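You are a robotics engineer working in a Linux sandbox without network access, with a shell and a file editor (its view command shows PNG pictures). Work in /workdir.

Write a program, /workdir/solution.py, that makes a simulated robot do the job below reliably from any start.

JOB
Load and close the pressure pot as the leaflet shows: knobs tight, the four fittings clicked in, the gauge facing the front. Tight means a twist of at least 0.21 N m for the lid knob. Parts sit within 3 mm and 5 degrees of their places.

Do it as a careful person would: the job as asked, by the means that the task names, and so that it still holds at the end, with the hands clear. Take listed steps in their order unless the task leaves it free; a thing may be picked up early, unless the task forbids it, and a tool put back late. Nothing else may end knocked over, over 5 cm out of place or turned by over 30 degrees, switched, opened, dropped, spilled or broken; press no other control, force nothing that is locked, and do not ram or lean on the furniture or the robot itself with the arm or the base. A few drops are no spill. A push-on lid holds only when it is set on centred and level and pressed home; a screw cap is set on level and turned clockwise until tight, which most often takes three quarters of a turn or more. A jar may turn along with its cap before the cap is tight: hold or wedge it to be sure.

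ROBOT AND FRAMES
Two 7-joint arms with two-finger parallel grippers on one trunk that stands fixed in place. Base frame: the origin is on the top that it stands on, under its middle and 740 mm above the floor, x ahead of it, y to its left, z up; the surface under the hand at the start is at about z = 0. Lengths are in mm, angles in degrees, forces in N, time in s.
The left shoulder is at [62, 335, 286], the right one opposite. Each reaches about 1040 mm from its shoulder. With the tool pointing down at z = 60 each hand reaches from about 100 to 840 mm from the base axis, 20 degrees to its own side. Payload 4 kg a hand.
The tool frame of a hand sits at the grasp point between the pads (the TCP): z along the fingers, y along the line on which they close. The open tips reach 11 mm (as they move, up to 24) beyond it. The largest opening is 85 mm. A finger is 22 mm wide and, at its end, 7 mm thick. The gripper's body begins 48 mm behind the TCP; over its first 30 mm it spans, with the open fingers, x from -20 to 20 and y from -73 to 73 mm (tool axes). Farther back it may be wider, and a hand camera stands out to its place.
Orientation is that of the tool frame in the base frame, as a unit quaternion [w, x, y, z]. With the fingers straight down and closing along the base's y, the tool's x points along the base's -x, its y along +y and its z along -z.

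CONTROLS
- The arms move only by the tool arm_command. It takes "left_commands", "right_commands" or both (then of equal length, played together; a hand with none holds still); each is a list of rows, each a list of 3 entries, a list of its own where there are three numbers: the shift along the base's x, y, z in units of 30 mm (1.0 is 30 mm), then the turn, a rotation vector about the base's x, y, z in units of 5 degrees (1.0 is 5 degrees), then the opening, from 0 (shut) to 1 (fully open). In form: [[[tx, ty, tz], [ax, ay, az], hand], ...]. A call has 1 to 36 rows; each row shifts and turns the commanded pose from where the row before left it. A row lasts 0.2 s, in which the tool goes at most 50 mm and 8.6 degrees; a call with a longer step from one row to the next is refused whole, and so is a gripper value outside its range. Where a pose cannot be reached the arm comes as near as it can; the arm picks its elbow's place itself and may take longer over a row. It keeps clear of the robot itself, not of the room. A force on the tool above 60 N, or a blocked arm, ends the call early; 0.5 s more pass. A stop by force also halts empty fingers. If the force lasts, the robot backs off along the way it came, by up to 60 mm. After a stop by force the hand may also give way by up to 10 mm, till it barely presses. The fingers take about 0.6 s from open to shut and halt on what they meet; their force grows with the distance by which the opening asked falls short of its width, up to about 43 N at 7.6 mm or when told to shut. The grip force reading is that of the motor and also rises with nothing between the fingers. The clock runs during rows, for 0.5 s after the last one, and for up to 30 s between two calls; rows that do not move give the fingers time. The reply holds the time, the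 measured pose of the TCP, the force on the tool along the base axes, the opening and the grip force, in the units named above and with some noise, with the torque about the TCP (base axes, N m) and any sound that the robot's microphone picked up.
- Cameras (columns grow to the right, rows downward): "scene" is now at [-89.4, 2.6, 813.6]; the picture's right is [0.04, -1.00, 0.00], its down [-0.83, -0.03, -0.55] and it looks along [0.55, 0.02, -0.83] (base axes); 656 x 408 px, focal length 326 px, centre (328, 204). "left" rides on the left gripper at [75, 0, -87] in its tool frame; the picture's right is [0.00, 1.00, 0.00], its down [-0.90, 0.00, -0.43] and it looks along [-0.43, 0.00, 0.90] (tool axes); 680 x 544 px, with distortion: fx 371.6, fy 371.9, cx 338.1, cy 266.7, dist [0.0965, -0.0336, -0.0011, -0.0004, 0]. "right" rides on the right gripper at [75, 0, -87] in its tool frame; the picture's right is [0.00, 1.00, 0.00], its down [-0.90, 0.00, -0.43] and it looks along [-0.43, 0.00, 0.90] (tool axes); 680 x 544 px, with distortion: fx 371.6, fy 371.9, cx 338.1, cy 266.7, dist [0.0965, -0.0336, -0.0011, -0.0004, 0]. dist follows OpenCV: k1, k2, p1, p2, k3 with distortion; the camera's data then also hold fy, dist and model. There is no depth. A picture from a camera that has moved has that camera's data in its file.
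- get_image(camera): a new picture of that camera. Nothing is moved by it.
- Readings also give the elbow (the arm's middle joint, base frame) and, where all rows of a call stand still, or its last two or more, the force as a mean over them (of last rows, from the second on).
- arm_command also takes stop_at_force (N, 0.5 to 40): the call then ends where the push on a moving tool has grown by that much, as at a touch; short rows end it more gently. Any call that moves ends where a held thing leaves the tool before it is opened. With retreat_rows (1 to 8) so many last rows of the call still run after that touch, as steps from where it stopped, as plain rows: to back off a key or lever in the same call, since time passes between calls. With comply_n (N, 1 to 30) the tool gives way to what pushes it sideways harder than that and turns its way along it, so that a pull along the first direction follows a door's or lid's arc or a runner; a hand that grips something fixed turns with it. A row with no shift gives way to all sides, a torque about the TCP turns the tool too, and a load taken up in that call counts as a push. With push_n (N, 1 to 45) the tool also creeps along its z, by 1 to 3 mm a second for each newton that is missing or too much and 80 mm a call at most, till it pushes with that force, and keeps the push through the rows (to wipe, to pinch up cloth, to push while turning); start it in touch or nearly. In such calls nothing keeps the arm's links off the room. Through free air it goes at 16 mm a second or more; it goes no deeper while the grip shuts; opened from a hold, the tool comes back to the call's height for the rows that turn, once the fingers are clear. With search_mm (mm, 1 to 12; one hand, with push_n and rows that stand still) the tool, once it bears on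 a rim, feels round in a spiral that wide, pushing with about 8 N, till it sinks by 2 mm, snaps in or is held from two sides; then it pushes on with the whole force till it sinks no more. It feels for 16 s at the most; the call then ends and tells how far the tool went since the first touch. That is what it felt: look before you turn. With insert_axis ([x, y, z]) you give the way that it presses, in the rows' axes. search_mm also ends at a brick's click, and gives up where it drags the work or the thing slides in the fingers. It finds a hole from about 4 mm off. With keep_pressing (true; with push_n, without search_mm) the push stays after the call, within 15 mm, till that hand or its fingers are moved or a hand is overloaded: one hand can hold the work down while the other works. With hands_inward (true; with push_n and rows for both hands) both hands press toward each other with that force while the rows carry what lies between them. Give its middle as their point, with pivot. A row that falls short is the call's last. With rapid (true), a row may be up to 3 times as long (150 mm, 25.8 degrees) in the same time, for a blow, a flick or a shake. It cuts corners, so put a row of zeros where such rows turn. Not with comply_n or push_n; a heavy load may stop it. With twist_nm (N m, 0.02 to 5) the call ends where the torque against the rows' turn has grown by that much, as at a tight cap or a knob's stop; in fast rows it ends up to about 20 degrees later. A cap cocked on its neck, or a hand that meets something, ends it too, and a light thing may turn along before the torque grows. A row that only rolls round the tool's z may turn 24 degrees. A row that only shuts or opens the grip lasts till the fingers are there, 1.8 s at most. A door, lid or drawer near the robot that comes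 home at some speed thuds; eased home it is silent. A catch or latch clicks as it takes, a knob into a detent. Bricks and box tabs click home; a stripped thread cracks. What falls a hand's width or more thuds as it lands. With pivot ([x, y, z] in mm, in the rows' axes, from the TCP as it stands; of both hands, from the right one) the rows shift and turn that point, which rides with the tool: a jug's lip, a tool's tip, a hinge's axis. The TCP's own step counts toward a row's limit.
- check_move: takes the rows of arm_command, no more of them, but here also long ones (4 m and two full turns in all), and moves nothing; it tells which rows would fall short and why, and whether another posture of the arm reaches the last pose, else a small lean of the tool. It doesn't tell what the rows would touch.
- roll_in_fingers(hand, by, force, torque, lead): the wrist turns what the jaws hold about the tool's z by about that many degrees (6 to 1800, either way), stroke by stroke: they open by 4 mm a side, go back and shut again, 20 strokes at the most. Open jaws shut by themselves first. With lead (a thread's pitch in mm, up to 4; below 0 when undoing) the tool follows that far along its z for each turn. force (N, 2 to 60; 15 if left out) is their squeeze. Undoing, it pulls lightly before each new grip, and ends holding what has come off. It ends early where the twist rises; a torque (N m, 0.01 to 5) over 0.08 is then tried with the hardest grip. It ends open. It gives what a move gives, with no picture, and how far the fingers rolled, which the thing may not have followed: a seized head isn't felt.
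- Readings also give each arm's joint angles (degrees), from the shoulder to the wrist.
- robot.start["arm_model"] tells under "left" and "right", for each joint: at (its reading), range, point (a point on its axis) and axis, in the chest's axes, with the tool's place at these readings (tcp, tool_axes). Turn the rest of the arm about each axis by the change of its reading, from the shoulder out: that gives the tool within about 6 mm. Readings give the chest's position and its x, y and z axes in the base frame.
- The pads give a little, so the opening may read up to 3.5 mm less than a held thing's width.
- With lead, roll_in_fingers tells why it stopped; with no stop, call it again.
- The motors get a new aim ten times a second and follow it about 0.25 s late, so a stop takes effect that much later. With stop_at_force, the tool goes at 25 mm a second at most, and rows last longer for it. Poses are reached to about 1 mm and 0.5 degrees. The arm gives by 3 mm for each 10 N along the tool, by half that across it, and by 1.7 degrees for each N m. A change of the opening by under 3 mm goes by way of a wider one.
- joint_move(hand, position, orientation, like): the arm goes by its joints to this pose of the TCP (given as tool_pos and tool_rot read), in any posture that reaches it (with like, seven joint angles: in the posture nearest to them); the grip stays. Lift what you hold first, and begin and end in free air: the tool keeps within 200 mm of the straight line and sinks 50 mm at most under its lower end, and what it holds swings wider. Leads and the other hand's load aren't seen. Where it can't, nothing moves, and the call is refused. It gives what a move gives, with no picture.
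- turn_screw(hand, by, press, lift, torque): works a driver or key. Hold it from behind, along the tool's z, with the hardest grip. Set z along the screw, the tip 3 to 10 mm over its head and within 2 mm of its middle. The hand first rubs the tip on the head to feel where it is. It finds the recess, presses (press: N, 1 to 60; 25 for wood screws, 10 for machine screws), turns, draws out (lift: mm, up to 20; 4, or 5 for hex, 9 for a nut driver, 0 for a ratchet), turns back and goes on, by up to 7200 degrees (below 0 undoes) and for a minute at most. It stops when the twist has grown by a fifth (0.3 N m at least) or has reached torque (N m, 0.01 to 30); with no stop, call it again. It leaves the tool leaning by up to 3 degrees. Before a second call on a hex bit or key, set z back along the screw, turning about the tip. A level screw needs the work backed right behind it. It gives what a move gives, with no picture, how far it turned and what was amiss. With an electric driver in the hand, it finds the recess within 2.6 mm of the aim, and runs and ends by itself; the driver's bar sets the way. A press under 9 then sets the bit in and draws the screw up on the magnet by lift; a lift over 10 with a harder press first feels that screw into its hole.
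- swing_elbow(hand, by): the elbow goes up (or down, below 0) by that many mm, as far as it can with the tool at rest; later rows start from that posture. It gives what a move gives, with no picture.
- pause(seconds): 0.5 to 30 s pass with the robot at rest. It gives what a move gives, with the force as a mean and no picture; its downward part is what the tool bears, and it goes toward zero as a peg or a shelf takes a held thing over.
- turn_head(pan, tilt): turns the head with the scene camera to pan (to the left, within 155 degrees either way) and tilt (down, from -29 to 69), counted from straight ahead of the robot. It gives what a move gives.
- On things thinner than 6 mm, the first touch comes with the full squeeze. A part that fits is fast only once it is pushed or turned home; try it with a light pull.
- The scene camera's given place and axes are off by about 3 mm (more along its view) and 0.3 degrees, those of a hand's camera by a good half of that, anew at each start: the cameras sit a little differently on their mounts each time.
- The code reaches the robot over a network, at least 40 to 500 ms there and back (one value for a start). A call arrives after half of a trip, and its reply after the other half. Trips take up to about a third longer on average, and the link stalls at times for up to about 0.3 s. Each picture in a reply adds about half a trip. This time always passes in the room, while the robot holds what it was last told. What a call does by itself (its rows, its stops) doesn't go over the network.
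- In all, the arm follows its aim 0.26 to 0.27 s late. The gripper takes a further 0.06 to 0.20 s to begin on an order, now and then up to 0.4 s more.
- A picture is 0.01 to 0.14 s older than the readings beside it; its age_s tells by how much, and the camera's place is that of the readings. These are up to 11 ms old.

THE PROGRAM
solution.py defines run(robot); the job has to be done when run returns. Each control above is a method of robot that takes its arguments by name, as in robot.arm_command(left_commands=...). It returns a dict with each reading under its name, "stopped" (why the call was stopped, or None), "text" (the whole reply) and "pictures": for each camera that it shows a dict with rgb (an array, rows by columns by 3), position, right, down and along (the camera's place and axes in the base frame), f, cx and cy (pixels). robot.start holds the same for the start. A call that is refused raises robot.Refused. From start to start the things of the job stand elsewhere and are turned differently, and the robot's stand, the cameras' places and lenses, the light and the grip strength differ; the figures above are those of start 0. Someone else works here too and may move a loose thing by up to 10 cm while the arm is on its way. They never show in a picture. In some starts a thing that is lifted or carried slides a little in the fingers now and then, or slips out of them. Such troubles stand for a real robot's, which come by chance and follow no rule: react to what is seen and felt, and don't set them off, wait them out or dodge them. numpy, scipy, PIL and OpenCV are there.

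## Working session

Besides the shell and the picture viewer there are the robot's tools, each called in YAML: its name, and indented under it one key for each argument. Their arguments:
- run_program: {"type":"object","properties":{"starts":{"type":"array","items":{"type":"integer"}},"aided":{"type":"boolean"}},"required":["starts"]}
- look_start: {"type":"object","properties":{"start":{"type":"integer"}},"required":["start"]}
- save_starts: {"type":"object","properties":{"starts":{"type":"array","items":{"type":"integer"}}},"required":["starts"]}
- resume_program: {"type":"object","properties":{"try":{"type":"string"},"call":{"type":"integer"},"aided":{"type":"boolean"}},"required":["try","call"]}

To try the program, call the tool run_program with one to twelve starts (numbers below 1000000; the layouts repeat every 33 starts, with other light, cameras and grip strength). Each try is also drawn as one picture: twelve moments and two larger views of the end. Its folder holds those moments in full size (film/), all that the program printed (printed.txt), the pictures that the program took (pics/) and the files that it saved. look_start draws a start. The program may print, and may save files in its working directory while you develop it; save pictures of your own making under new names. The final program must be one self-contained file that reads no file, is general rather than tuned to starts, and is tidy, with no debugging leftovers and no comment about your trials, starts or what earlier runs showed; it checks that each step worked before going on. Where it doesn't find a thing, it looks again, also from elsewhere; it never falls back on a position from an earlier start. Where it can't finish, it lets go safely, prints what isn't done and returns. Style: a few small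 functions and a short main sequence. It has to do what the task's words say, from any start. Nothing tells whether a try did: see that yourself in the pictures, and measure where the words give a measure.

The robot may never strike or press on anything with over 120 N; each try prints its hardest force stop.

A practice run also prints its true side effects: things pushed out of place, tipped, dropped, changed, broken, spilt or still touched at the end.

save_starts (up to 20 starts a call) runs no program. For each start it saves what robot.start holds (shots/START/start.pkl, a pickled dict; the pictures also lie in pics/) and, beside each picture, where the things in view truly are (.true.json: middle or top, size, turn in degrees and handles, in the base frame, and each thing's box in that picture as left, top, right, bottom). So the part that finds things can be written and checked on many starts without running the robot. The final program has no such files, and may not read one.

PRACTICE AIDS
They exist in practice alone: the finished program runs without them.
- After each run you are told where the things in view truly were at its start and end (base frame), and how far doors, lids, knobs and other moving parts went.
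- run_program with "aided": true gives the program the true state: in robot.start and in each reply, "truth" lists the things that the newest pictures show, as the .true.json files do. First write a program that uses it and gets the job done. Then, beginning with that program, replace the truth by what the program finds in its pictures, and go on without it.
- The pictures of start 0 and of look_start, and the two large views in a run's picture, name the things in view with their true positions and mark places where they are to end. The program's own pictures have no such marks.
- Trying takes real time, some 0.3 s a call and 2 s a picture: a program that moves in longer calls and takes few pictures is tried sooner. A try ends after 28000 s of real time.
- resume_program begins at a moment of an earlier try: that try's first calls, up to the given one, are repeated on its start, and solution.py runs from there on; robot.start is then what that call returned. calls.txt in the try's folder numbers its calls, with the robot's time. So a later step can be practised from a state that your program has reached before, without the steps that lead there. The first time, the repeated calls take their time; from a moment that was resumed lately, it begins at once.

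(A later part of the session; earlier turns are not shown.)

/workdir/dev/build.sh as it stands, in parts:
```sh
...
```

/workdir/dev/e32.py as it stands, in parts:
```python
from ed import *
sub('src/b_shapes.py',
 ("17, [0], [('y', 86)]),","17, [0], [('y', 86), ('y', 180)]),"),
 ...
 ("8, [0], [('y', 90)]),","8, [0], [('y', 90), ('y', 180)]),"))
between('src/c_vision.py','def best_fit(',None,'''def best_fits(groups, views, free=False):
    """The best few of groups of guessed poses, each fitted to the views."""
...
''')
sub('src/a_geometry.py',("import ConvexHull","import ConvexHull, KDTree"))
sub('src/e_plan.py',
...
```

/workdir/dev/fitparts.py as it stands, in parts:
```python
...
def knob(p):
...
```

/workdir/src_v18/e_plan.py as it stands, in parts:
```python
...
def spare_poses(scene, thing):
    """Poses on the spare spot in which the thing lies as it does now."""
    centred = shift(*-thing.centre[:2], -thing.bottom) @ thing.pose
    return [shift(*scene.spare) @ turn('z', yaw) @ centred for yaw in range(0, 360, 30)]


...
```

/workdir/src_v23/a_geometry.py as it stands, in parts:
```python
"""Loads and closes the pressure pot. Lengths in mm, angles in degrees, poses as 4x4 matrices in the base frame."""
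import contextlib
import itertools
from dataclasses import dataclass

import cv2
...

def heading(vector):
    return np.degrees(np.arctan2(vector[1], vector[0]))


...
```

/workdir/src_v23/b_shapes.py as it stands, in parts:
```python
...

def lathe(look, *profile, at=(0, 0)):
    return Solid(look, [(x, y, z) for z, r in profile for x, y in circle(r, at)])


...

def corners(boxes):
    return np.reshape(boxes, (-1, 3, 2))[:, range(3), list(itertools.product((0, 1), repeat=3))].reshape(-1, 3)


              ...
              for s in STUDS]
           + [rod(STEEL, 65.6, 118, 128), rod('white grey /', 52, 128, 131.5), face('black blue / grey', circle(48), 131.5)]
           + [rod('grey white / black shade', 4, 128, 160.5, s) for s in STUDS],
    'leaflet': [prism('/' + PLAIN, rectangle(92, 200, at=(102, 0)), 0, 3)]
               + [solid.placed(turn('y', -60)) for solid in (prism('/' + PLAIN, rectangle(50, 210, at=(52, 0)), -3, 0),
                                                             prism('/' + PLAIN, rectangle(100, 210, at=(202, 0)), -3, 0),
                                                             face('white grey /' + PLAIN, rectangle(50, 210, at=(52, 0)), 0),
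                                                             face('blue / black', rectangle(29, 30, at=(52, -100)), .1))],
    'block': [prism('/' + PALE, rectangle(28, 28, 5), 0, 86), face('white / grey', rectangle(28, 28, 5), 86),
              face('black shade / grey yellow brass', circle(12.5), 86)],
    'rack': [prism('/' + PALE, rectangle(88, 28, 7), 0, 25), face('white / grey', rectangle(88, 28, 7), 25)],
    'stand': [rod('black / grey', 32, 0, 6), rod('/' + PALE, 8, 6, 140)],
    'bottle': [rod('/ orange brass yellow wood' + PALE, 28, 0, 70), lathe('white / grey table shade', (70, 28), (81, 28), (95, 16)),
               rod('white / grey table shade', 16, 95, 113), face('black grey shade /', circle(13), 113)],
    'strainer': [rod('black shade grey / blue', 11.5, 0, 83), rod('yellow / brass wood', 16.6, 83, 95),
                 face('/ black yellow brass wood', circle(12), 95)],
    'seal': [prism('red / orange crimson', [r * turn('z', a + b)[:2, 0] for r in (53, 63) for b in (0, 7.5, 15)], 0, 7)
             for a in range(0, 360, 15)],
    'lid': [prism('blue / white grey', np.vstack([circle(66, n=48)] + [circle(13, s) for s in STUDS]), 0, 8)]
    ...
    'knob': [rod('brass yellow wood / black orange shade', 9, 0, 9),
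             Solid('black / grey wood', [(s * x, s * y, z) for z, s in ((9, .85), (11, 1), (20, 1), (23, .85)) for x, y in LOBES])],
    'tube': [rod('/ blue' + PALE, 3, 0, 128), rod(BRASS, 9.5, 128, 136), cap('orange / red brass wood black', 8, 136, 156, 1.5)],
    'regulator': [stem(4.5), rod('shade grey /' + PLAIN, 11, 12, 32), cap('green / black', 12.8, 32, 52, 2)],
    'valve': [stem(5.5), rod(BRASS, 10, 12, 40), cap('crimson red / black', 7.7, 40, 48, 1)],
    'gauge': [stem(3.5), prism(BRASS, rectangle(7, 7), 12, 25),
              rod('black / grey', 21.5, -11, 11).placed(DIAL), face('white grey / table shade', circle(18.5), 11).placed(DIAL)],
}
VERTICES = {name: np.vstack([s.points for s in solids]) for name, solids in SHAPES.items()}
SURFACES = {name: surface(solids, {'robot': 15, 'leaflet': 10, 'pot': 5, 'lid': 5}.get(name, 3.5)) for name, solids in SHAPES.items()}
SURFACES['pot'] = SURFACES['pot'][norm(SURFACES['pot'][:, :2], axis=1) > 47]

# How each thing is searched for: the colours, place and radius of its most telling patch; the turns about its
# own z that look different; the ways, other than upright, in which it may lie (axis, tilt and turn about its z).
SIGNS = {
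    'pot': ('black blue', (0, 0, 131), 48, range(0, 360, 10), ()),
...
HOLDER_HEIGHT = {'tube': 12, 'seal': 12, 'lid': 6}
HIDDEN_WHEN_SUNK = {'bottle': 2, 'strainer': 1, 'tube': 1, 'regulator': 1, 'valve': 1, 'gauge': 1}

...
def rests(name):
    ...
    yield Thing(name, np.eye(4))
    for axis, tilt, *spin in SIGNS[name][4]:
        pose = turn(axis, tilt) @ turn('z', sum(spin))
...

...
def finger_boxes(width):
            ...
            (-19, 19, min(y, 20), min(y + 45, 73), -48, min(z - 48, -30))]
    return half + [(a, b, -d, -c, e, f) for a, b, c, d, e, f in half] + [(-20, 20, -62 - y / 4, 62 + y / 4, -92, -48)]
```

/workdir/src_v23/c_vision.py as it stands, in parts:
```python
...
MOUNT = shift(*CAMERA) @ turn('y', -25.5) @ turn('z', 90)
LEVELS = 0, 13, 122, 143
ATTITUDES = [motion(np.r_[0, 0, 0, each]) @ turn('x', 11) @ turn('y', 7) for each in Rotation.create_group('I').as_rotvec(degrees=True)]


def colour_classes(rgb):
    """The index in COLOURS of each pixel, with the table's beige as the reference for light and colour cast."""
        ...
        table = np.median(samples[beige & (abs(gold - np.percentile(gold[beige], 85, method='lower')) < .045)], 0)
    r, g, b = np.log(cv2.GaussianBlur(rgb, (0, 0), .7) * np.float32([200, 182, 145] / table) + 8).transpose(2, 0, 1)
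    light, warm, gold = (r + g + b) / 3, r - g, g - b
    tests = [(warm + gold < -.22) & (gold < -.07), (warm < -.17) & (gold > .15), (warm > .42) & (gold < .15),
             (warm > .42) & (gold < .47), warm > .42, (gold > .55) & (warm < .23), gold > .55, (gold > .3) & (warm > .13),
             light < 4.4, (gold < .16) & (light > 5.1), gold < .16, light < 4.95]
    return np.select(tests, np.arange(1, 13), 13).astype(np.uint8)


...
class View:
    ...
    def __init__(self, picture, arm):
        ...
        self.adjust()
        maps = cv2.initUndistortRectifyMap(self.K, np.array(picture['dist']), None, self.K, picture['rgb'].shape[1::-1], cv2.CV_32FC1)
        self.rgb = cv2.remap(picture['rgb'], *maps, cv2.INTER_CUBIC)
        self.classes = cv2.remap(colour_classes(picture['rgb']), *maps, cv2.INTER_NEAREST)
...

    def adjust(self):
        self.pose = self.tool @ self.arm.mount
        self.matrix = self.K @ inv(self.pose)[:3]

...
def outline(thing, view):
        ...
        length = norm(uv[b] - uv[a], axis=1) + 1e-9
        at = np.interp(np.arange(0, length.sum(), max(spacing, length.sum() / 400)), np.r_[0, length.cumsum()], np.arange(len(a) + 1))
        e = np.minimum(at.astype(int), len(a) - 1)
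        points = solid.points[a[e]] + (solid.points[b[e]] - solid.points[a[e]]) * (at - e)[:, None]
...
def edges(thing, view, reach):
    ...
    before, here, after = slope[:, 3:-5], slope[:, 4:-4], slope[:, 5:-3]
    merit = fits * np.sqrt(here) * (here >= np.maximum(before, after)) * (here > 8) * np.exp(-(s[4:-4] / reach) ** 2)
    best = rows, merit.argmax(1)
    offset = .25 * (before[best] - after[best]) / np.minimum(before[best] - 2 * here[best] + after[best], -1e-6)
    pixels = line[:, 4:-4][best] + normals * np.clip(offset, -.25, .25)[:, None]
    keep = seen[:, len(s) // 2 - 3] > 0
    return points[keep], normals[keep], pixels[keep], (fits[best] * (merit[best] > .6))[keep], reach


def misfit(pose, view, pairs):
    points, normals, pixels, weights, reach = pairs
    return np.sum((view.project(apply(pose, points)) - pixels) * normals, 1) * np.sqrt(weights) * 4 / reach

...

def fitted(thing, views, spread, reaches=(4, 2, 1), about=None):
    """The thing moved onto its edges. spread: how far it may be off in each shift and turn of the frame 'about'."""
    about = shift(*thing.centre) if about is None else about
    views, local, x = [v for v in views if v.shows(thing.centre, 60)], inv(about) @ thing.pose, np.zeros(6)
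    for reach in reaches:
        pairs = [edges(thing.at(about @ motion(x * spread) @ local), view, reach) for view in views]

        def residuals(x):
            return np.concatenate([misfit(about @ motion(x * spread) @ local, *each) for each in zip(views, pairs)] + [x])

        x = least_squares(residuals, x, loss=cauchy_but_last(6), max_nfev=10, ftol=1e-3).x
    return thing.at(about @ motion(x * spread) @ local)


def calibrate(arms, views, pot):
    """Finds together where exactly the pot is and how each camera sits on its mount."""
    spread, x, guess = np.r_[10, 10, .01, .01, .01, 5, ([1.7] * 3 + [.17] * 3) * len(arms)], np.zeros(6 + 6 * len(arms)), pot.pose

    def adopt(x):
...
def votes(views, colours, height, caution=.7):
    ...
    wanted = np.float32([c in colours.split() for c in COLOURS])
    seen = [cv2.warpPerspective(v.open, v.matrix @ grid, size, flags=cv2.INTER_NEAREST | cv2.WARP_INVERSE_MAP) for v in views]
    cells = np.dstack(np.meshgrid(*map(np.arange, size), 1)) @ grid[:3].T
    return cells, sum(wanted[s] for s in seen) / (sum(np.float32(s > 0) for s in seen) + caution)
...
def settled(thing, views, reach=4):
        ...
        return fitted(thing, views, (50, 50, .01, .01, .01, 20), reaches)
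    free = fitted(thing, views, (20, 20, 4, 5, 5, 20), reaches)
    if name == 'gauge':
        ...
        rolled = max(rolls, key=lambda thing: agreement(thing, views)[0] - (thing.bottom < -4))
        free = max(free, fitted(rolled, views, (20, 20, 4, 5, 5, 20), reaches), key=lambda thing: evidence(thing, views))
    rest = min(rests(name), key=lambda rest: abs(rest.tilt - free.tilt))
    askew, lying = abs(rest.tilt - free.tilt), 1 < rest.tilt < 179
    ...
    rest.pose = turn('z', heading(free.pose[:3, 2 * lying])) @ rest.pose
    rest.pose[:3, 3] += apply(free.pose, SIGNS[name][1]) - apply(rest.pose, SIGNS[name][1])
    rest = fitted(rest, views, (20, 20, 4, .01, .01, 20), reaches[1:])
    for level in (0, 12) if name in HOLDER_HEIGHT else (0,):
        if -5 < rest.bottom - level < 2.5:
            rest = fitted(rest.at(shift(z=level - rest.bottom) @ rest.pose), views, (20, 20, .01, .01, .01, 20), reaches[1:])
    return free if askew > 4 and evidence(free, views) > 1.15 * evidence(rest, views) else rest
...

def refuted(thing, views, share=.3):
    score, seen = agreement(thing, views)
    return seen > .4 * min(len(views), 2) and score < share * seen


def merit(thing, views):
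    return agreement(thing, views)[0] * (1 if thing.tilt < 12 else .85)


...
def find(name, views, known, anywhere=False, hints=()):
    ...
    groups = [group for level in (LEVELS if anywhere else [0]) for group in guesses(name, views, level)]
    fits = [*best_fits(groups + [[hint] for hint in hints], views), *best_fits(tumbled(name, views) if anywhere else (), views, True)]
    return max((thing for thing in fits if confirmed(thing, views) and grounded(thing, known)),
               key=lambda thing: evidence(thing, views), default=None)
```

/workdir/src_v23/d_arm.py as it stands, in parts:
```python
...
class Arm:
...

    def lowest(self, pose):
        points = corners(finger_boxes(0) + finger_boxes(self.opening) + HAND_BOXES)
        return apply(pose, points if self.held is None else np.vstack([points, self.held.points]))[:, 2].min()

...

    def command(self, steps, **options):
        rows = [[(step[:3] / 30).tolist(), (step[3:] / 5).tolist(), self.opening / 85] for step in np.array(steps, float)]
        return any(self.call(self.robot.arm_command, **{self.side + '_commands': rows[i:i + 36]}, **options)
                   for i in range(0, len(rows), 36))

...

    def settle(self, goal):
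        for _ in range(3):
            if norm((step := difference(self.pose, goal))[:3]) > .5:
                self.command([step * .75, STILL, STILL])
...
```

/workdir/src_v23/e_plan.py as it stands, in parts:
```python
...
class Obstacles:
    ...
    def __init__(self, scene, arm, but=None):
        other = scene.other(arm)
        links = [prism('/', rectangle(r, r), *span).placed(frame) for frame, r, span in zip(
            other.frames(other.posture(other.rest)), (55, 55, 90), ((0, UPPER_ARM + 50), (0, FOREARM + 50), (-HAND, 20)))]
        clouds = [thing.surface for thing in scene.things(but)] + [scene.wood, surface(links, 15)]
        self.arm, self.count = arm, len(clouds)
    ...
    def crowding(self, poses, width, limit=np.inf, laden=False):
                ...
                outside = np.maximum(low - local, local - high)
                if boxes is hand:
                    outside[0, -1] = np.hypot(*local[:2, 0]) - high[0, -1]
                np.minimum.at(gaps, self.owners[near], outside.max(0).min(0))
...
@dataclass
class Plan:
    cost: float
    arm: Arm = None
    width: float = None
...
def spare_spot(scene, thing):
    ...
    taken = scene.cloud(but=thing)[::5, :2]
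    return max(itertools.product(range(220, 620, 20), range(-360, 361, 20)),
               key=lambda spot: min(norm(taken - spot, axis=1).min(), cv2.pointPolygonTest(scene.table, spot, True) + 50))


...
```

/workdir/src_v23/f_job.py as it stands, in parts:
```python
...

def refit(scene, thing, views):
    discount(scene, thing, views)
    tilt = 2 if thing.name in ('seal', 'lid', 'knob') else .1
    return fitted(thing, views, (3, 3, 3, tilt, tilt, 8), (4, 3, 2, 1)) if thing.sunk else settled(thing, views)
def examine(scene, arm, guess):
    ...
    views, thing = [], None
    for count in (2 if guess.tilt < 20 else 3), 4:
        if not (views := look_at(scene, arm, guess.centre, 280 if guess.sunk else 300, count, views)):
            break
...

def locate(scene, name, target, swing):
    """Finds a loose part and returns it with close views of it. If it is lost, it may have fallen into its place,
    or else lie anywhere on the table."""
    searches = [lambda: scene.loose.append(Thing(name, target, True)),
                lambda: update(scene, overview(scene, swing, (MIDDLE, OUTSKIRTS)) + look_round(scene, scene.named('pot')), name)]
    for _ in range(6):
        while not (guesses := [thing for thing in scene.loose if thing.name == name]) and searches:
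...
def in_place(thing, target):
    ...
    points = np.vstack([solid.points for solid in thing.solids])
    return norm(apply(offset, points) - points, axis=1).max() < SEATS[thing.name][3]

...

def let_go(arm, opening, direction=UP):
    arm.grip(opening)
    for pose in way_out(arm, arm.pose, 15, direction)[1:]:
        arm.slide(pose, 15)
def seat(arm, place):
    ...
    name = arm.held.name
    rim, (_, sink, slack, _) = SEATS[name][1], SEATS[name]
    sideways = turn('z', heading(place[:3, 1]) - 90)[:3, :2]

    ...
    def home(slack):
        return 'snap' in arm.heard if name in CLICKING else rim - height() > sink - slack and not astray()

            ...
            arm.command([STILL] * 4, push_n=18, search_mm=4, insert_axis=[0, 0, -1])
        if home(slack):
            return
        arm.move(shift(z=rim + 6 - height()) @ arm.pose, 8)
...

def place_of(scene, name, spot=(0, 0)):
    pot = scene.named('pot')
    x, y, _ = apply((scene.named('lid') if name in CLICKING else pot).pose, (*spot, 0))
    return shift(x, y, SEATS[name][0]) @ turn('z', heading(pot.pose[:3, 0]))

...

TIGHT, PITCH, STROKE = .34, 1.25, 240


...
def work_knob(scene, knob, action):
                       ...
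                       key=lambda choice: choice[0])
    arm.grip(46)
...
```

```bash
cd /workdir/dev && cat > e33.py <<'EOF'
from ed import *
sub('src/a_geometry.py',
 ('''"""Loads and closes the pressure pot. Lengths in mm, angles in degrees, poses as 4x4 matrices in the base frame."""''',
  '''"""Loads and closes the pressure pot in the leaflet's order.

Each part is found by fitting its shape to the pictures of the hand cameras, gripped in the safest way, felt into
its place and checked with a close look. Lengths are in mm, angles in degrees, poses 4x4 matrices in the base frame.
"""'''),
 ("def heading(vector):\n","def heading(vector):\n    \"\"\"The vector's direction as seen from above.\"\"\"\n"),
)
sub('src/b_shapes.py',
 ("def lathe(look, *profile, at=(0, 0)):\n","def lathe(look, *profile, at=(0, 0)):\n    \"\"\"A round solid through pairs of height and radius.\"\"\"\n"),
 ("def corners(boxes):\n","def corners(boxes):\n    \"\"\"All corners of boxes given as x0, x1, y0, y1, z0, z1.\"\"\"\n"),
 ("""           + [rod(STEEL, 65.6, 118, 128), rod('white grey /', 52, 128, 131.5), face('black blue / grey', circle(48), 131.5)]
""","""           + [rod(STEEL, 65.6, 118, 128), rod('white grey /', 52, 128, 131.5),
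              face('black blue / grey', circle(48), 131.5)]
"""),
 ("""               + [solid.placed(turn('y', -60)) for solid in (prism('/' + PLAIN, rectangle(50, 210, at=(52, 0)), -3, 0),
                                                             prism('/' + PLAIN, rectangle(100, 210, at=(202, 0)), -3, 0),
                                                             face('white grey /' + PLAIN, rectangle(50, 210, at=(52, 0)), 0),
                                                             face('blue / black', rectangle(29, 30, at=(52, -100)), .1))],
""","""               + [solid.placed(turn('y', -60)) for solid in (
                   prism('/' + PLAIN, rectangle(50, 210, at=(52, 0)), -3, 0),
                   prism('/' + PLAIN, rectangle(100, 210, at=(202, 0)), -3, 0),
                   face('white grey /' + PLAIN, rectangle(50, 210, at=(52, 0)), 0),
                   face('blue / black', rectangle(29, 30, at=(52, -100)), .1))],
"""),
 ("""    'bottle': [rod('/ orange brass yellow wood' + PALE, 28, 0, 70), lathe('white / grey table shade', (70, 28), (81, 28), (95, 16)),
""","""    'bottle': [rod('/ orange brass yellow wood' + PALE, 28, 0, 70),
               lathe('white / grey table shade', (70, 28), (81, 28), (95, 16)),
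"""),
 ("""    'seal': [prism('red / orange crimson', [r * turn('z', a + b)[:2, 0] for r in (53, 63) for b in (0, 7.5, 15)], 0, 7)
""","""    'seal': [prism('red / orange crimson', [r * turn('z', a + b)[:2, 0] for r in (53, 63) for b in (0, 7.5, 15)], 0, 7)
"""),
 ("""             Solid('black / grey wood', [(s * x, s * y, z) for z, s in ((9, .85), (11, 1), (20, 1), (23, .85)) for x, y in LOBES])],
""","""             Solid('black / grey wood',
                   [(s * x, s * y, z) for z, s in ((9, .85), (11, 1), (20, 1), (23, .85)) for x, y in LOBES])],
"""),
 ("""    'tube': [rod('/ blue' + PALE, 3, 0, 128), rod(BRASS, 9.5, 128, 136), cap('orange / red brass wood black', 8, 136, 156, 1.5)],
""","""    'tube': [rod('/ blue' + PALE, 3, 0, 128), rod(BRASS, 9.5, 128, 136),
             cap('orange / red brass wood black', 8, 136, 156, 1.5)],
"""),
 ("""    'gauge': [stem(3.5), prism(BRASS, rectangle(7, 7), 12, 25),
              rod('black / grey', 21.5, -11, 11).placed(DIAL), face('white grey / table shade', circle(18.5), 11).placed(DIAL)],
""","""    'gauge': [stem(3.5), prism(BRASS, rectangle(7, 7), 12, 25), rod('black / grey', 21.5, -11, 11).placed(DIAL),
              face('white grey / table shade', circle(18.5), 11).placed(DIAL)],
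"""),
 ("""SURFACES = {name: surface(solids, {'robot': 15, 'leaflet': 10, 'pot': 5, 'lid': 5}.get(name, 3.5)) for name, solids in SHAPES.items()}
""","""SPACING = {'robot': 15, 'leaflet': 10, 'pot': 5, 'lid': 5}
SURFACES = {name: surface(solids, SPACING.get(name, 3.5)) for name, solids in SHAPES.items()}
"""),
 ("SURFACES['pot'][:, :2], axis=1) > 47]\n","SURFACES['pot'][:, :2], axis=1) > 47]  # the pot is hollow\n"),
 ("HIDDEN_WHEN_SUNK = {","# How many of a part's first solids are out of sight once it is in its place.\nHIDDEN_WHEN_SUNK = {"),
 ("""    return half + [(a, b, -d, -c, e, f) for a, b, c, d, e, f in half] + [(-20, 20, -62 - y / 4, 62 + y / 4, -92, -48)]
""","""    mirrored = [(x0, x1, -y1, -y0, z0, z1) for x0, x1, y0, y1, z0, z1 in half]
    return half + mirrored + [(-20, 20, -62 - y / 4, 62 + y / 4, -92, -48)]
"""),
)
sub('src/c_vision.py',
 ("""LEVELS = 0, 13, 122, 143
ATTITUDES = [motion(np.r_[0, 0, 0, each]) @ turn('x', 11) @ turn('y', 7) for each in Rotation.create_group('I').as_rotvec(degrees=True)]
""","""# A dropped part may lie on the table, on the lid's rest, on the pot's flange or on the lid, or lean anyhow.
LEVELS = 0, 13, 122, 143
ATTITUDES = [motion(np.r_[0, 0, 0, each]) @ turn('x', 11) @ turn('y', 7)
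             for each in Rotation.create_group('I').as_rotvec(degrees=True)]
"""),
 ("""    r, g, b = np.log(cv2.GaussianBlur(rgb, (0, 0), .7) * np.float32([200, 182, 145] / table) + 8).transpose(2, 0, 1)
""","""    r, g, b = np.log(cv2.GaussianBlur(rgb, (0, 0), .7) * np.float32([200, 182, 145] / table) + 8).transpose(2, 0, 1)
"""),
 ("""        maps = cv2.initUndistortRectifyMap(self.K, np.array(picture['dist']), None, self.K, picture['rgb'].shape[1::-1], cv2.CV_32FC1)
""","""        size = picture['rgb'].shape[1::-1]
        maps = cv2.initUndistortRectifyMap(self.K, np.array(picture['dist']), None, self.K, size, cv2.CV_32FC1)
"""),
 ("    def adjust(self):\n","    def adjust(self):\n        \"\"\"Places the camera by the latest estimate of its mount.\"\"\"\n"),
 ("""        at = np.interp(np.arange(0, length.sum(), max(spacing, length.sum() / 400)), np.r_[0, length.cumsum()], np.arange(len(a) + 1))
""","""        along = np.arange(0, length.sum(), max(spacing, length.sum() / 400))
        at = np.interp(along, np.r_[0, length.cumsum()], np.arange(len(a) + 1))
"""),
 ("""    spread, x, guess = np.r_[10, 10, .01, .01, .01, 5, ([1.7] * 3 + [.17] * 3) * len(arms)], np.zeros(6 + 6 * len(arms)), pot.pose
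""","""    spread = np.r_[10, 10, .01, .01, .01, 5, ([1.7] * 3 + [.17] * 3) * len(arms)]
    x, guess = np.zeros_like(spread), pot.pose
"""),
 ("""    seen = [cv2.warpPerspective(v.open, v.matrix @ grid, size, flags=cv2.INTER_NEAREST | cv2.WARP_INVERSE_MAP) for v in views]
""","""    flags = cv2.INTER_NEAREST | cv2.WARP_INVERSE_MAP
    seen = [cv2.warpPerspective(view.open, view.matrix @ grid, size, flags=flags) for view in views]
"""),
 ("""        free = max(free, fitted(rolled, views, (20, 20, 4, 5, 5, 20), reaches), key=lambda thing: evidence(thing, views))
""","""        free = max(free, fitted(rolled, views, LOOSE, reaches), key=lambda thing: evidence(thing, views))
"""),
 ("free = fitted(thing, views, (20, 20, 4, 5, 5, 20), reaches)","free = fitted(thing, views, LOOSE, reaches)"),
 ("rest = fitted(rest, views, (20, 20, 4, .01, .01, 20), reaches[1:])","rest = fitted(rest, views, LEVEL, reaches[1:])"),
 ("views, (20, 20, .01, .01, .01, 20), reaches[1:])","views, SLIDING, reaches[1:])"),
 ("             for each in Rotation.create_group('I').as_rotvec(degrees=True)]\n","""             for each in Rotation.create_group('I').as_rotvec(degrees=True)]
# How far a fit may shift and turn a thing that is loose, that keeps level, or that slides on its support.
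LOOSE, LEVEL, SLIDING = (20, 20, 4, 5, 5, 20), (20, 20, 4, .01, .01, 20), (20, 20, .01, .01, .01, 20)
"""),
 ("""def fitted(thing, views, spread, reaches=(4, 2, 1), about=None):
    \"\"\"The thing moved onto its edges. spread: how far it may be off in each shift and turn of the frame 'about'.\"\"\"
    about = shift(*thing.centre) if about is None else about
    views, local, x = [v for v in views if v.shows(thing.centre, 60)], inv(about) @ thing.pose, np.zeros(6)
    for reach in reaches:
        pairs = [edges(thing.at(about @ motion(x * spread) @ local), view, reach) for view in views]

        def residuals(x):
            return np.concatenate([misfit(about @ motion(x * spread) @ local, *each) for each in zip(views, pairs)] + [x])

        x = least_squares(residuals, x, loss=cauchy_but_last(6), max_nfev=10, ftol=1e-3).x
    return thing.at(about @ motion(x * spread) @ local)
""","""def fitted(thing, views, spread, reaches):
    \"\"\"The thing moved onto its edges. spread: how far it may be off in each shift and turn about its centre.\"\"\"
    about = shift(*thing.centre)
    views, local, x = [v for v in views if v.shows(thing.centre, 60)], inv(about) @ thing.pose, np.zeros(6)

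    def pose(x):
        return about @ motion(x * spread) @ local

    def residuals(x):
        return np.concatenate([misfit(pose(x), *each) for each in zip(views, pairs)] + [x])

    for reach in reaches:
        pairs = [edges(thing.at(pose(x)), view, reach) for view in views]
        x = least_squares(residuals, x, loss=cauchy_but_last(6), max_nfev=10, ftol=1e-3).x
    return thing.at(pose(x))
"""),
 ("def misfit(pose, view, pairs):\n","def misfit(pose, view, pairs):\n    \"\"\"The weighted distances between an outline at this pose and the edges paired with it.\"\"\"\n"),
 ("def refuted(thing, views, share=.3):\n","def refuted(thing, views, share=.3):\n    \"\"\"Whether the thing's place is in sight but does not show its colours.\"\"\"\n"),
 ("def merit(thing, views):\n","def merit(thing, views):\n    \"\"\"How well the colours fit, with a preference for things that stand upright.\"\"\"\n"),
 ("""    merit = fits * np.sqrt(here) * (here >= np.maximum(before, after)) * (here > 8) * np.exp(-(s[4:-4] / reach) ** 2)
    best = rows, merit.argmax(1)
""","""    score = fits * np.sqrt(here) * (here >= np.maximum(before, after)) * (here > 8) * np.exp(-(s[4:-4] / reach) ** 2)
    best = rows, score.argmax(1)
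"""),
 ("(merit[best] > .6)","(score[best] > .6)"),
 ("""    fits = [*best_fits(groups + [[hint] for hint in hints], views), *best_fits(tumbled(name, views) if anywhere else (), views, True)]
""","""    fits = list(best_fits(groups + [[hint] for hint in hints], views))
    if anywhere:
        fits += best_fits(tumbled(name, views), views, free=True)
"""),
)
EOF
python3 e33.py; cd ..; grep -n "about=" src/*.py; awk 'length>120{print FILENAME":"FNR": "$0}' src/*.py
```

```text
src/c_vision.py:24:              (warm > .42) & (gold < .47), warm > .42, (gold > .55) & (warm < .23), gold > .55, (gold > .3) & (warm > .13),
src/c_vision.py:301:     """The thing slid and turned, on its support unless it is free, in ever finer steps to where its colours fit best."""
src/d_arm.py:47:         return upper, fore, fore @ shift(z=FOREARM) @ turn('z', j5) @ turn('y', j6) @ shift(z=HAND) @ turn('z', j7 + 180)
src/d_arm.py:63:         room = np.array([125 - abs(j1), j2 + 40, j4 - 15, 141 - j4, 105 - abs(j5), 112 - abs(j6), abs(j6), 160 - abs(j7)])
src/d_arm.py:92:         return [self.frames(joints)[2] for joints in np.linspace(self.posture(start), self.posture(goal), count + 1)[1:]]
src/d_arm.py:105:         rows = [[(step[:3] / 30).tolist(), (step[3:] / 5).tolist(), self.opening / 85] for step in np.array(steps, float)]
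src/d_arm.py:137:         pieces = int(norm(np.diff([pose[:3, 3] for pose in [self.pose] + self.sweep(self.pose, goal, 6)], axis=0), axis=1).sum() / 450) + 1
src/e_plan.py:35:             other.frames(other.posture(other.rest)), (55, 55, 90), ((0, UPPER_ARM + 50), (0, FOREARM + 50), (-HAND, 20)))]
src/e_plan.py:42:         """A cost that grows as the hand or forearm nears the table or any obstacle; infinite at a touch or the limit."""
src/e_plan.py:48:                 local, low, high = np.float32(inv(frame)[:3]) @ self.points, boxes.T[::2, :, None], boxes.T[1::2, :, None]
src/e_plan.py:85:     """Ways to hold a part at this height: for each lean about the closing line a cost, the width, and the tool's poses."""
src/e_plan.py:86:     return [(cost + (lean / 25) ** 2, width, [turn('z', spin) @ grip_pose((0, side, height), width, lean, **reach) for spin in spins])
src/e_plan.py:97:     """Ways to hold a thing as it lies, from any side where the pads meet it squarely. They serve for moving it aside."""
src/e_plan.py:107:         found += [(3 + (lean / 25) ** 2, widths[k], [frames[k] @ grip_pose((0, spans[k].mean(), 0), widths[k], lean, below)])
src/e_plan.py:120:     'seal': holds(5, 10.5, ALL_ROUND, [0], radius=58, below=3.5) + holds(5, 10.5, ALL_ROUND, [10], 10, radius=58, below=5.5),
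src/e_plan.py:129:     'gauge': holds(50, 22, (90, 270), STEEP + FLAT, below=14, beside=14) + holds(50, 22, (90, 270), [120], -15, below=14, beside=14)
src/e_plan.py:134: SEATS = {'bottle': (8, 124, 18, 2.8), 'strainer': (38.3, 83, 15, 4.5), 'seal': (128, 4, 12, 2.5), 'lid': (135, 26, 11, 2.5),
src/e_plan.py:180:             puts = [(0, way_out(arm, shift(z=3) @ target @ grip, SEATS[thing.name][1] + 6), target @ grip) for grip in grips]
src/e_plan.py:191:                key=lambda spot: min(norm(taken - spot, axis=1).min(), cv2.pointPolygonTest(scene.table, spot, True) + 50))
src/e_plan.py:196:     return [shift(*spot) @ turn('z', yaw) @ shift(*-thing.centre[:2], -thing.bottom) @ thing.pose for yaw in range(0, 360, step)]
src/e_plan.py:206:     stops += [(pose, None) for rest in rests(thing.name) if rest.tilt < 179 and (rest.tilt > 1 or thing.name not in CLICKING)
src/e_plan.py:211:         if (plan := best_plan(scene, thing, stop, tried, start, ways)) and plan.cost < (best.cost - 3 if best else np.inf):
src/f_job.py:67:     """Forgets loose things that the views refute, and searches them for whatever is missing, hardest for what is lost."""
src/f_job.py:101:         if guess.sunk and confirmed(thing := refit(scene, climbed(guess, views, 80) if count == 4 else guess, views), views):
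src/f_job.py:117:                 lambda: update(scene, overview(scene, swing, (MIDDLE, OUTSKIRTS)) + look_round(scene, scene.named('pot')), name)]
src/f_job.py:309:     stud = min((apply(scene.named('pot').pose, (*s, knob.pose[2, 3])) for s in STUDS), key=lambda p: norm(p - knob.centre))
src/f_job.py:313:                          + arm.strain(pose @ turn('z', STROKE / 2)), arm, pose) for arm in scene.arms for pose in poses),
```

```bash
cd /workdir/dev && cat > e34.py <<'EOF'
from ed import *
import re
sub('src/a_geometry.py',("import itertools\nfrom dataclasses","import itertools\nfrom collections import namedtuple\nfrom dataclasses"))
s=open('/workdir/src/b_shapes.py').read()
i=s.index('SIGNS = {'); j=s.index('}\n',i)
s=s[:i]+"Sign = namedtuple('Sign', 'colours point radius yaws lies')\n"+re.sub(r"': \(","': Sign(",s[i:j])+s[j:]
open('/workdir/src/b_shapes.py','w').write(s)
sub('src/b_shapes.py',("SIGNS[name][4]","SIGNS[name].lies"),
 ("    'gauge': Sign('black white', (0, 0, 46), 20, range(0, 360, 20), [('y', 83), ('y', -83), ('x', 65), ('x', -65)]),",
  "    'gauge': Sign('black white', (0, 0, 46), 20, range(0, 360, 20), [('y', 83), ('y', -83), ('x', 65), ('x', -65)]),"))
sub('src/c_vision.py',
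 ("SIGNS[name][1]","SIGNS[name].point"),
 ("""    tests = [(warm + gold < -.22) & (gold < -.07), (warm < -.17) & (gold > .15), (warm > .42) & (gold < .15),
             (warm > .42) & (gold < .47), warm > .42, (gold > .55) & (warm < .23), gold > .55, (gold > .3) & (warm > .13),
             light < 4.4, (gold < .16) & (light > 5.1), gold < .16, light < 4.95]
    return np.select(tests, np.arange(1, 13), 13).astype(np.uint8)
""","""    tests = {'blue': (warm + gold < -.22) & (gold < -.07), 'green': (warm < -.17) & (gold > .15),
             'crimson': (warm > .42) & (gold < .15), 'red': (warm > .42) & (gold < .47), 'orange': warm > .42,
             'yellow': (gold > .55) & (warm < .23), 'brass': gold > .55, 'wood': (gold > .3) & (warm > .13),
             'black': light < 4.4, 'white': (gold < .16) & (light > 5.1), 'grey': gold < .16, 'shade': light < 4.95}
    return np.uint8(np.select(list(tests.values()), list(map(COLOURS.index, tests)), COLOURS.index('table')))
"""),
 ('''"""The thing slid and turned, on its support unless it is free, in ever finer steps to where its colours fit best."""''',
  '''"""The thing moved, on its support unless it is free, in ever finer steps to where its colours fit best."""'''),
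)
sub('src/d_arm.py',
 ("""        return upper, fore, fore @ shift(z=FOREARM) @ turn('z', j5) @ turn('y', j6) @ shift(z=HAND) @ turn('z', j7 + 180)
""","""        wrist = fore @ shift(z=FOREARM) @ turn('z', j5) @ turn('y', j6)
        return upper, fore, wrist @ shift(z=HAND) @ turn('z', j7 + 180)
"""),
 ("""        room = np.array([125 - abs(j1), j2 + 40, j4 - 15, 141 - j4, 105 - abs(j5), 112 - abs(j6), abs(j6), 160 - abs(j7)])
""","""        room = np.r_[125 - abs(j1), j2 + 40, j4 - 15, 141 - j4, 105 - abs(j5), 112 - abs(j6), abs(j6), 160 - abs(j7)]
"""),
 ("""        return [self.frames(joints)[2] for joints in np.linspace(self.posture(start), self.posture(goal), count + 1)[1:]]
""","""        postures = np.linspace(self.posture(start), self.posture(goal), count + 1)[1:]
        return [self.frames(joints)[2] for joints in postures]
"""),
 ("""    def command(self, steps, **options):
        rows = [[(step[:3] / 30).tolist(), (step[3:] / 5).tolist(), self.opening / 85] for step in np.array(steps, float)]
""","""    def command(self, steps, **options):
        \"\"\"Plays steps (a shift and a rotation vector each) as rows, and tells whether it was stopped.\"\"\"
        rows = [[(s[:3] / 30).tolist(), (s[3:] / 5).tolist(), self.opening / 85] for s in np.array(steps, float)]
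"""),
 ("""        pieces = int(norm(np.diff([pose[:3, 3] for pose in [self.pose] + self.sweep(self.pose, goal, 6)], axis=0), axis=1).sum() / 450) + 1
""","""        way = [pose[:3, 3] for pose in [self.pose] + self.sweep(self.pose, goal, 6)]
        pieces = int(norm(np.diff(way, axis=0), axis=1).sum() / 450) + 1
"""),
 ("    def lowest(self, pose):\n","    def lowest(self, pose):\n        \"\"\"The height of the lowest point of the hand and of what it holds.\"\"\"\n"),
 ("    def settle(self, goal):\n","    def settle(self, goal):\n        \"\"\"Takes up what little the tool is off the goal.\"\"\"\n"),
)
sub('src/e_plan.py',
 ("""        links = [prism('/', rectangle(r, r), *span).placed(frame) for frame, r, span in zip(
            other.frames(other.posture(other.rest)), (55, 55, 90), ((0, UPPER_ARM + 50), (0, FOREARM + 50), (-HAND, 20)))]
""","""        sizes = (55, 0, UPPER_ARM + 50), (55, 0, FOREARM + 50), (90, -HAND, 20)
        links = [prism('/', rectangle(r, r), *span).placed(frame)
                 for frame, (r, *span) in zip(other.frames(other.posture(other.rest)), sizes)]
"""),
 ('''"""A cost that grows as the hand or forearm nears the table or any obstacle; infinite at a touch or the limit."""''',
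  '''"""A cost that grows as hand or forearm near the table or an obstacle; infinite at a touch or the limit."""'''),
 ("""                local, low, high = np.float32(inv(frame)[:3]) @ self.points, boxes.T[::2, :, None], boxes.T[1::2, :, None]
""","""                local = np.float32(inv(frame)[:3]) @ self.points
                low, high = boxes.T[::2, :, None], boxes.T[1::2, :, None]
"""),
 ("""                if boxes is hand:
""","""                if boxes is hand:  # the last of its boxes is round
"""),
 ('''    """Ways to hold a part at this height: for each lean about the closing line a cost, the width, and the tool's poses."""
    return [(cost + (lean / 25) ** 2, width, [turn('z', spin) @ grip_pose((0, side, height), width, lean, **reach) for spin in spins])
''','''    """Ways to hold a part at this height: for each lean about the closing line a cost, the width and tool poses."""
    return [(cost + (lean / 25) ** 2, width,
             [turn('z', spin) @ grip_pose((0, side, height), width, lean, **reach) for spin in spins])
'''),
 ('''"""Ways to hold a thing as it lies, from any side where the pads meet it squarely. They serve for moving it aside."""''',
  '''"""Ways to hold a thing as it lies, from any side where the pads meet it squarely, for moving it aside."""'''),
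 ("""        found += [(3 + (lean / 25) ** 2, widths[k], [frames[k] @ grip_pose((0, spans[k].mean(), 0), widths[k], lean, below)])
                  for k in np.flatnonzero(square & (widths < 70) & (below > 2 + abs(lean) / 6))]
""","""        for k in np.flatnonzero(square & (widths < 70) & (below > 2 + abs(lean) / 6)):
            grip = frames[k] @ grip_pose((0, spans[k].mean(), 0), widths[k], lean, below)
            found.append((3 + (lean / 25) ** 2, widths[k], [grip]))
"""),
 ("""    'seal': holds(5, 10.5, ALL_ROUND, [0], radius=58, below=3.5) + holds(5, 10.5, ALL_ROUND, [10], 10, radius=58, below=5.5),
""","""    'seal': holds(5, 10.5, ALL_ROUND, [0], radius=58, below=3.5)
            + holds(5, 10.5, ALL_ROUND, [10], 10, radius=58, below=5.5),
"""),
 ("""    'gauge': holds(50, 22, (90, 270), STEEP + FLAT, below=14, beside=14) + holds(50, 22, (90, 270), [120], -15, below=14, beside=14)
""","""    'gauge': holds(50, 22, (90, 270), STEEP + FLAT, below=14, beside=14)
             + holds(50, 22, (90, 270), [120], -15, below=14, beside=14)
"""),
 ("""SEATS = {'bottle': (8, 124, 18, 2.8), 'strainer': (38.3, 83, 15, 4.5), 'seal': (128, 4, 12, 2.5), 'lid': (135, 26, 11, 2.5),
         'knob': (147.7, 13, 8, 5), 'tube': (45, 128, 0, 4.5), **dict.fromkeys(SOCKETS, (145, 12, 0, 4.5))}
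""","""Seat = namedtuple('Seat', 'foot depth slack tolerance')
SEATS = {'bottle': Seat(8, 124, 18, 2.8), 'strainer': Seat(38.3, 83, 15, 4.5), 'seal': Seat(128, 4, 12, 2.5),
         'lid': Seat(135, 26, 11, 2.5), 'knob': Seat(147.7, 13, 8, 5), 'tube': Seat(45, 128, 0, 4.5),
         **dict.fromkeys(SOCKETS, Seat(145, 12, 0, 4.5))}
"""),
 ("class Plan:\n","class Plan:\n    \"\"\"How to move a part: the grip is the tool's pose in the part's frame, the target the part's pose after.\"\"\"\n"),
 ("""            puts = [(0, way_out(arm, shift(z=3) @ target @ grip, SEATS[thing.name][1] + 6), target @ grip) for grip in grips]
""","""            depth = SEATS[thing.name].depth
            puts = [(0, way_out(arm, shift(z=3) @ target @ grip, depth + 6), target @ grip) for grip in grips]
"""),
 ("SEATS[thing.name][1]","SEATS[thing.name].depth"),
 ("""    return max(itertools.product(range(220, 620, 20), range(-360, 361, 20)),
               key=lambda spot: min(norm(taken - spot, axis=1).min(), cv2.pointPolygonTest(scene.table, spot, True) + 50))
""","""
    def room(spot):
        return min(norm(taken - spot, axis=1).min(), cv2.pointPolygonTest(scene.table, spot, True) + 50)

    return max(itertools.product(range(220, 620, 20), range(-360, 361, 20)), key=room)
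"""),
 ("""    return [shift(*spot) @ turn('z', yaw) @ shift(*-thing.centre[:2], -thing.bottom) @ thing.pose for yaw in range(0, 360, step)]
""","""    centred = shift(*-thing.centre[:2], -thing.bottom) @ thing.pose
    return [shift(*spot) @ turn('z', yaw) @ centred for yaw in range(0, 360, step)]
"""),
 ("""    stops += [(pose, None) for rest in rests(thing.name) if rest.tilt < 179 and (rest.tilt > 1 or thing.name not in CLICKING)
              for pose in laid_out(rest, spot, 60)]
""","""    stops += [(pose, None) for rest in rests(thing.name) for pose in laid_out(rest, spot, 60)
              if rest.tilt < 179 and (rest.tilt > 1 or thing.name not in CLICKING)]
"""),
 ("""        if (plan := best_plan(scene, thing, stop, tried, start, ways)) and plan.cost < (best.cost - 3 if best else np.inf):
            if (onward := (any_plan if ways else best_plan)(scene, thing, target, start=stop)) and onward.cost < 20:
                best = plan
""","""        plan = best_plan(scene, thing, stop, tried, start, ways)
        if plan and (best is None or plan.cost < best.cost - 3):
            onward = (any_plan if ways else best_plan)(scene, thing, target, start=stop)
            best = plan if onward and onward.cost < 20 else best
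"""),
)
sub('src/f_job.py',
 ('''"""Forgets loose things that the views refute, and searches them for whatever is missing, hardest for what is lost."""''',
  '''"""Forgets loose things that the views refute and searches them for what is missing, hardest for the lost one."""'''),
 ("""        if guess.sunk and confirmed(thing := refit(scene, climbed(guess, views, 80) if count == 4 else guess, views), views):
            break
        if not guess.sunk or count == 4:
            if thing := find(guess.name, views, scene.things(but=guess), count == 4, [Thing(guess.name, guess.pose)]):
                break
""","""        if guess.sunk:
            if confirmed(thing := refit(scene, climbed(guess, views, 80) if hard else guess, views), views):
                break
        if hard or not guess.sunk:
            if thing := find(guess.name, views, scene.things(but=guess), hard, [Thing(guess.name, guess.pose)]):
                break
"""),
 ("    for count in (2 if guess.tilt < 20 else 3), 4:\n","    for count, hard in (2 if guess.tilt < 20 else 3, False), (4, True):\n"),
 ("""    searches = [lambda: scene.loose.append(Thing(name, target, True)),
                lambda: update(scene, overview(scene, swing, (MIDDLE, OUTSKIRTS)) + look_round(scene, scene.named('pot')), name)]
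""","""    searches = [lambda: scene.loose.append(Thing(name, target, True)), lambda: search_widely(scene, name, swing)]
"""),
 ("def locate(scene,","""def search_widely(scene, name, swing):
    update(scene, overview(scene, swing, (MIDDLE, OUTSKIRTS)) + look_round(scene, scene.named('pot')), lost=name)


def locate(scene,"""),
 ("SEATS[thing.name][3]","SEATS[thing.name].tolerance"),
 ("    rim, (_, sink, slack, _) = SEATS[name][1], SEATS[name]\n","    rim = depth = SEATS[name].depth\n"),
 ("rim - height() > sink - slack","rim - height() > depth - slack"),
 ("        if home(slack):\n","        if home(SEATS[name].slack):\n"),
 ("SEATS[thing.name][1]","SEATS[thing.name].depth"),
 ("SEATS[name][0]","SEATS[name].foot"),
 ("""    stud = min((apply(scene.named('pot').pose, (*s, knob.pose[2, 3])) for s in STUDS), key=lambda p: norm(p - knob.centre))
""","""    studs = apply(scene.named('pot').pose, [(*stud, knob.pose[2, 3]) for stud in STUDS])
    stud = studs[norm(studs - knob.centre, axis=1).argmin()]
"""),
 ("""    _, arm, pose = min(((abs(arm.posture(pose)[6] * arm.sign + STROKE / 2) / 10 + (arm is not scene.busy)
                         + arm.strain(pose @ turn('z', STROKE / 2)), arm, pose) for arm in scene.arms for pose in poses),
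                       key=lambda choice: choice[0])
""","""
    def cost(arm, pose):
        wound = abs(arm.posture(pose)[6] * arm.sign + STROKE / 2) / 10
        return wound + (arm is not scene.busy) + arm.strain(pose @ turn('z', STROKE / 2))

    arm, pose = min(itertools.product(scene.arms, poses), key=lambda choice: cost(*choice))
"""),
 ("def refit(scene, thing, views):\n","def refit(scene, thing, views):\n    \"\"\"A known thing fitted anew to these views.\"\"\"\n"),
 ("def let_go(arm, opening, direction=UP):\n","def let_go(arm, opening, direction=UP):\n    \"\"\"Opens the fingers and draws the hand clear.\"\"\"\n"),
 ("def place_of(scene, name, spot=(0, 0)):\n","def place_of(scene, name, spot=(0, 0)):\n    \"\"\"The pose in which a part belongs; the spot is in the frame of the pot or, for the fittings, of the lid.\"\"\"\n"),
 ("TIGHT, PITCH, STROKE = .34, 1.25, 240\n","TIGHT = .34  # N m: well over the 0.21 that are asked, as the torque reading is noisy\nPITCH, STROKE = 1.25, 240\n"),
)
EOF
python3 e34.py; cd ..; awk 'length>120{print FILENAME":"FNR": "$0}' src/*.py; grep -n "SEATS\[[a-z.]*\]\[\|SIGNS\[[a-z.]*\]\[" src/*.py; bash dev/build.sh drop; cd dev; export OMP_NUM_THREADS=1;  (python3 lf.py regulator:22:34 > o1.txt 2>&1 & python3 p1.py 3 4 > o2.txt 2>&1; wait); cat o1.txt o2.txt
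```

```text
1531 solution.py
regulator:22:34 26 ('regulator -0.3,-0.3,-0.0 t180/180', array([ 555., -126.,   28.]), array([ 6.4, 10.4]), np.float64(0.75)) 38s
3 gaug r c7.9 l32/50 14s
4 knob r c7.5 l30/30 side 13s
```

```bash
cd /workdir && sed -i '/^def tighten_knobs(sc): pass/d; s/^NDROP=4/NDROP=3/' dev/inject.py && bash dev/build.sh drop
```

```text
1530 solution.py
```

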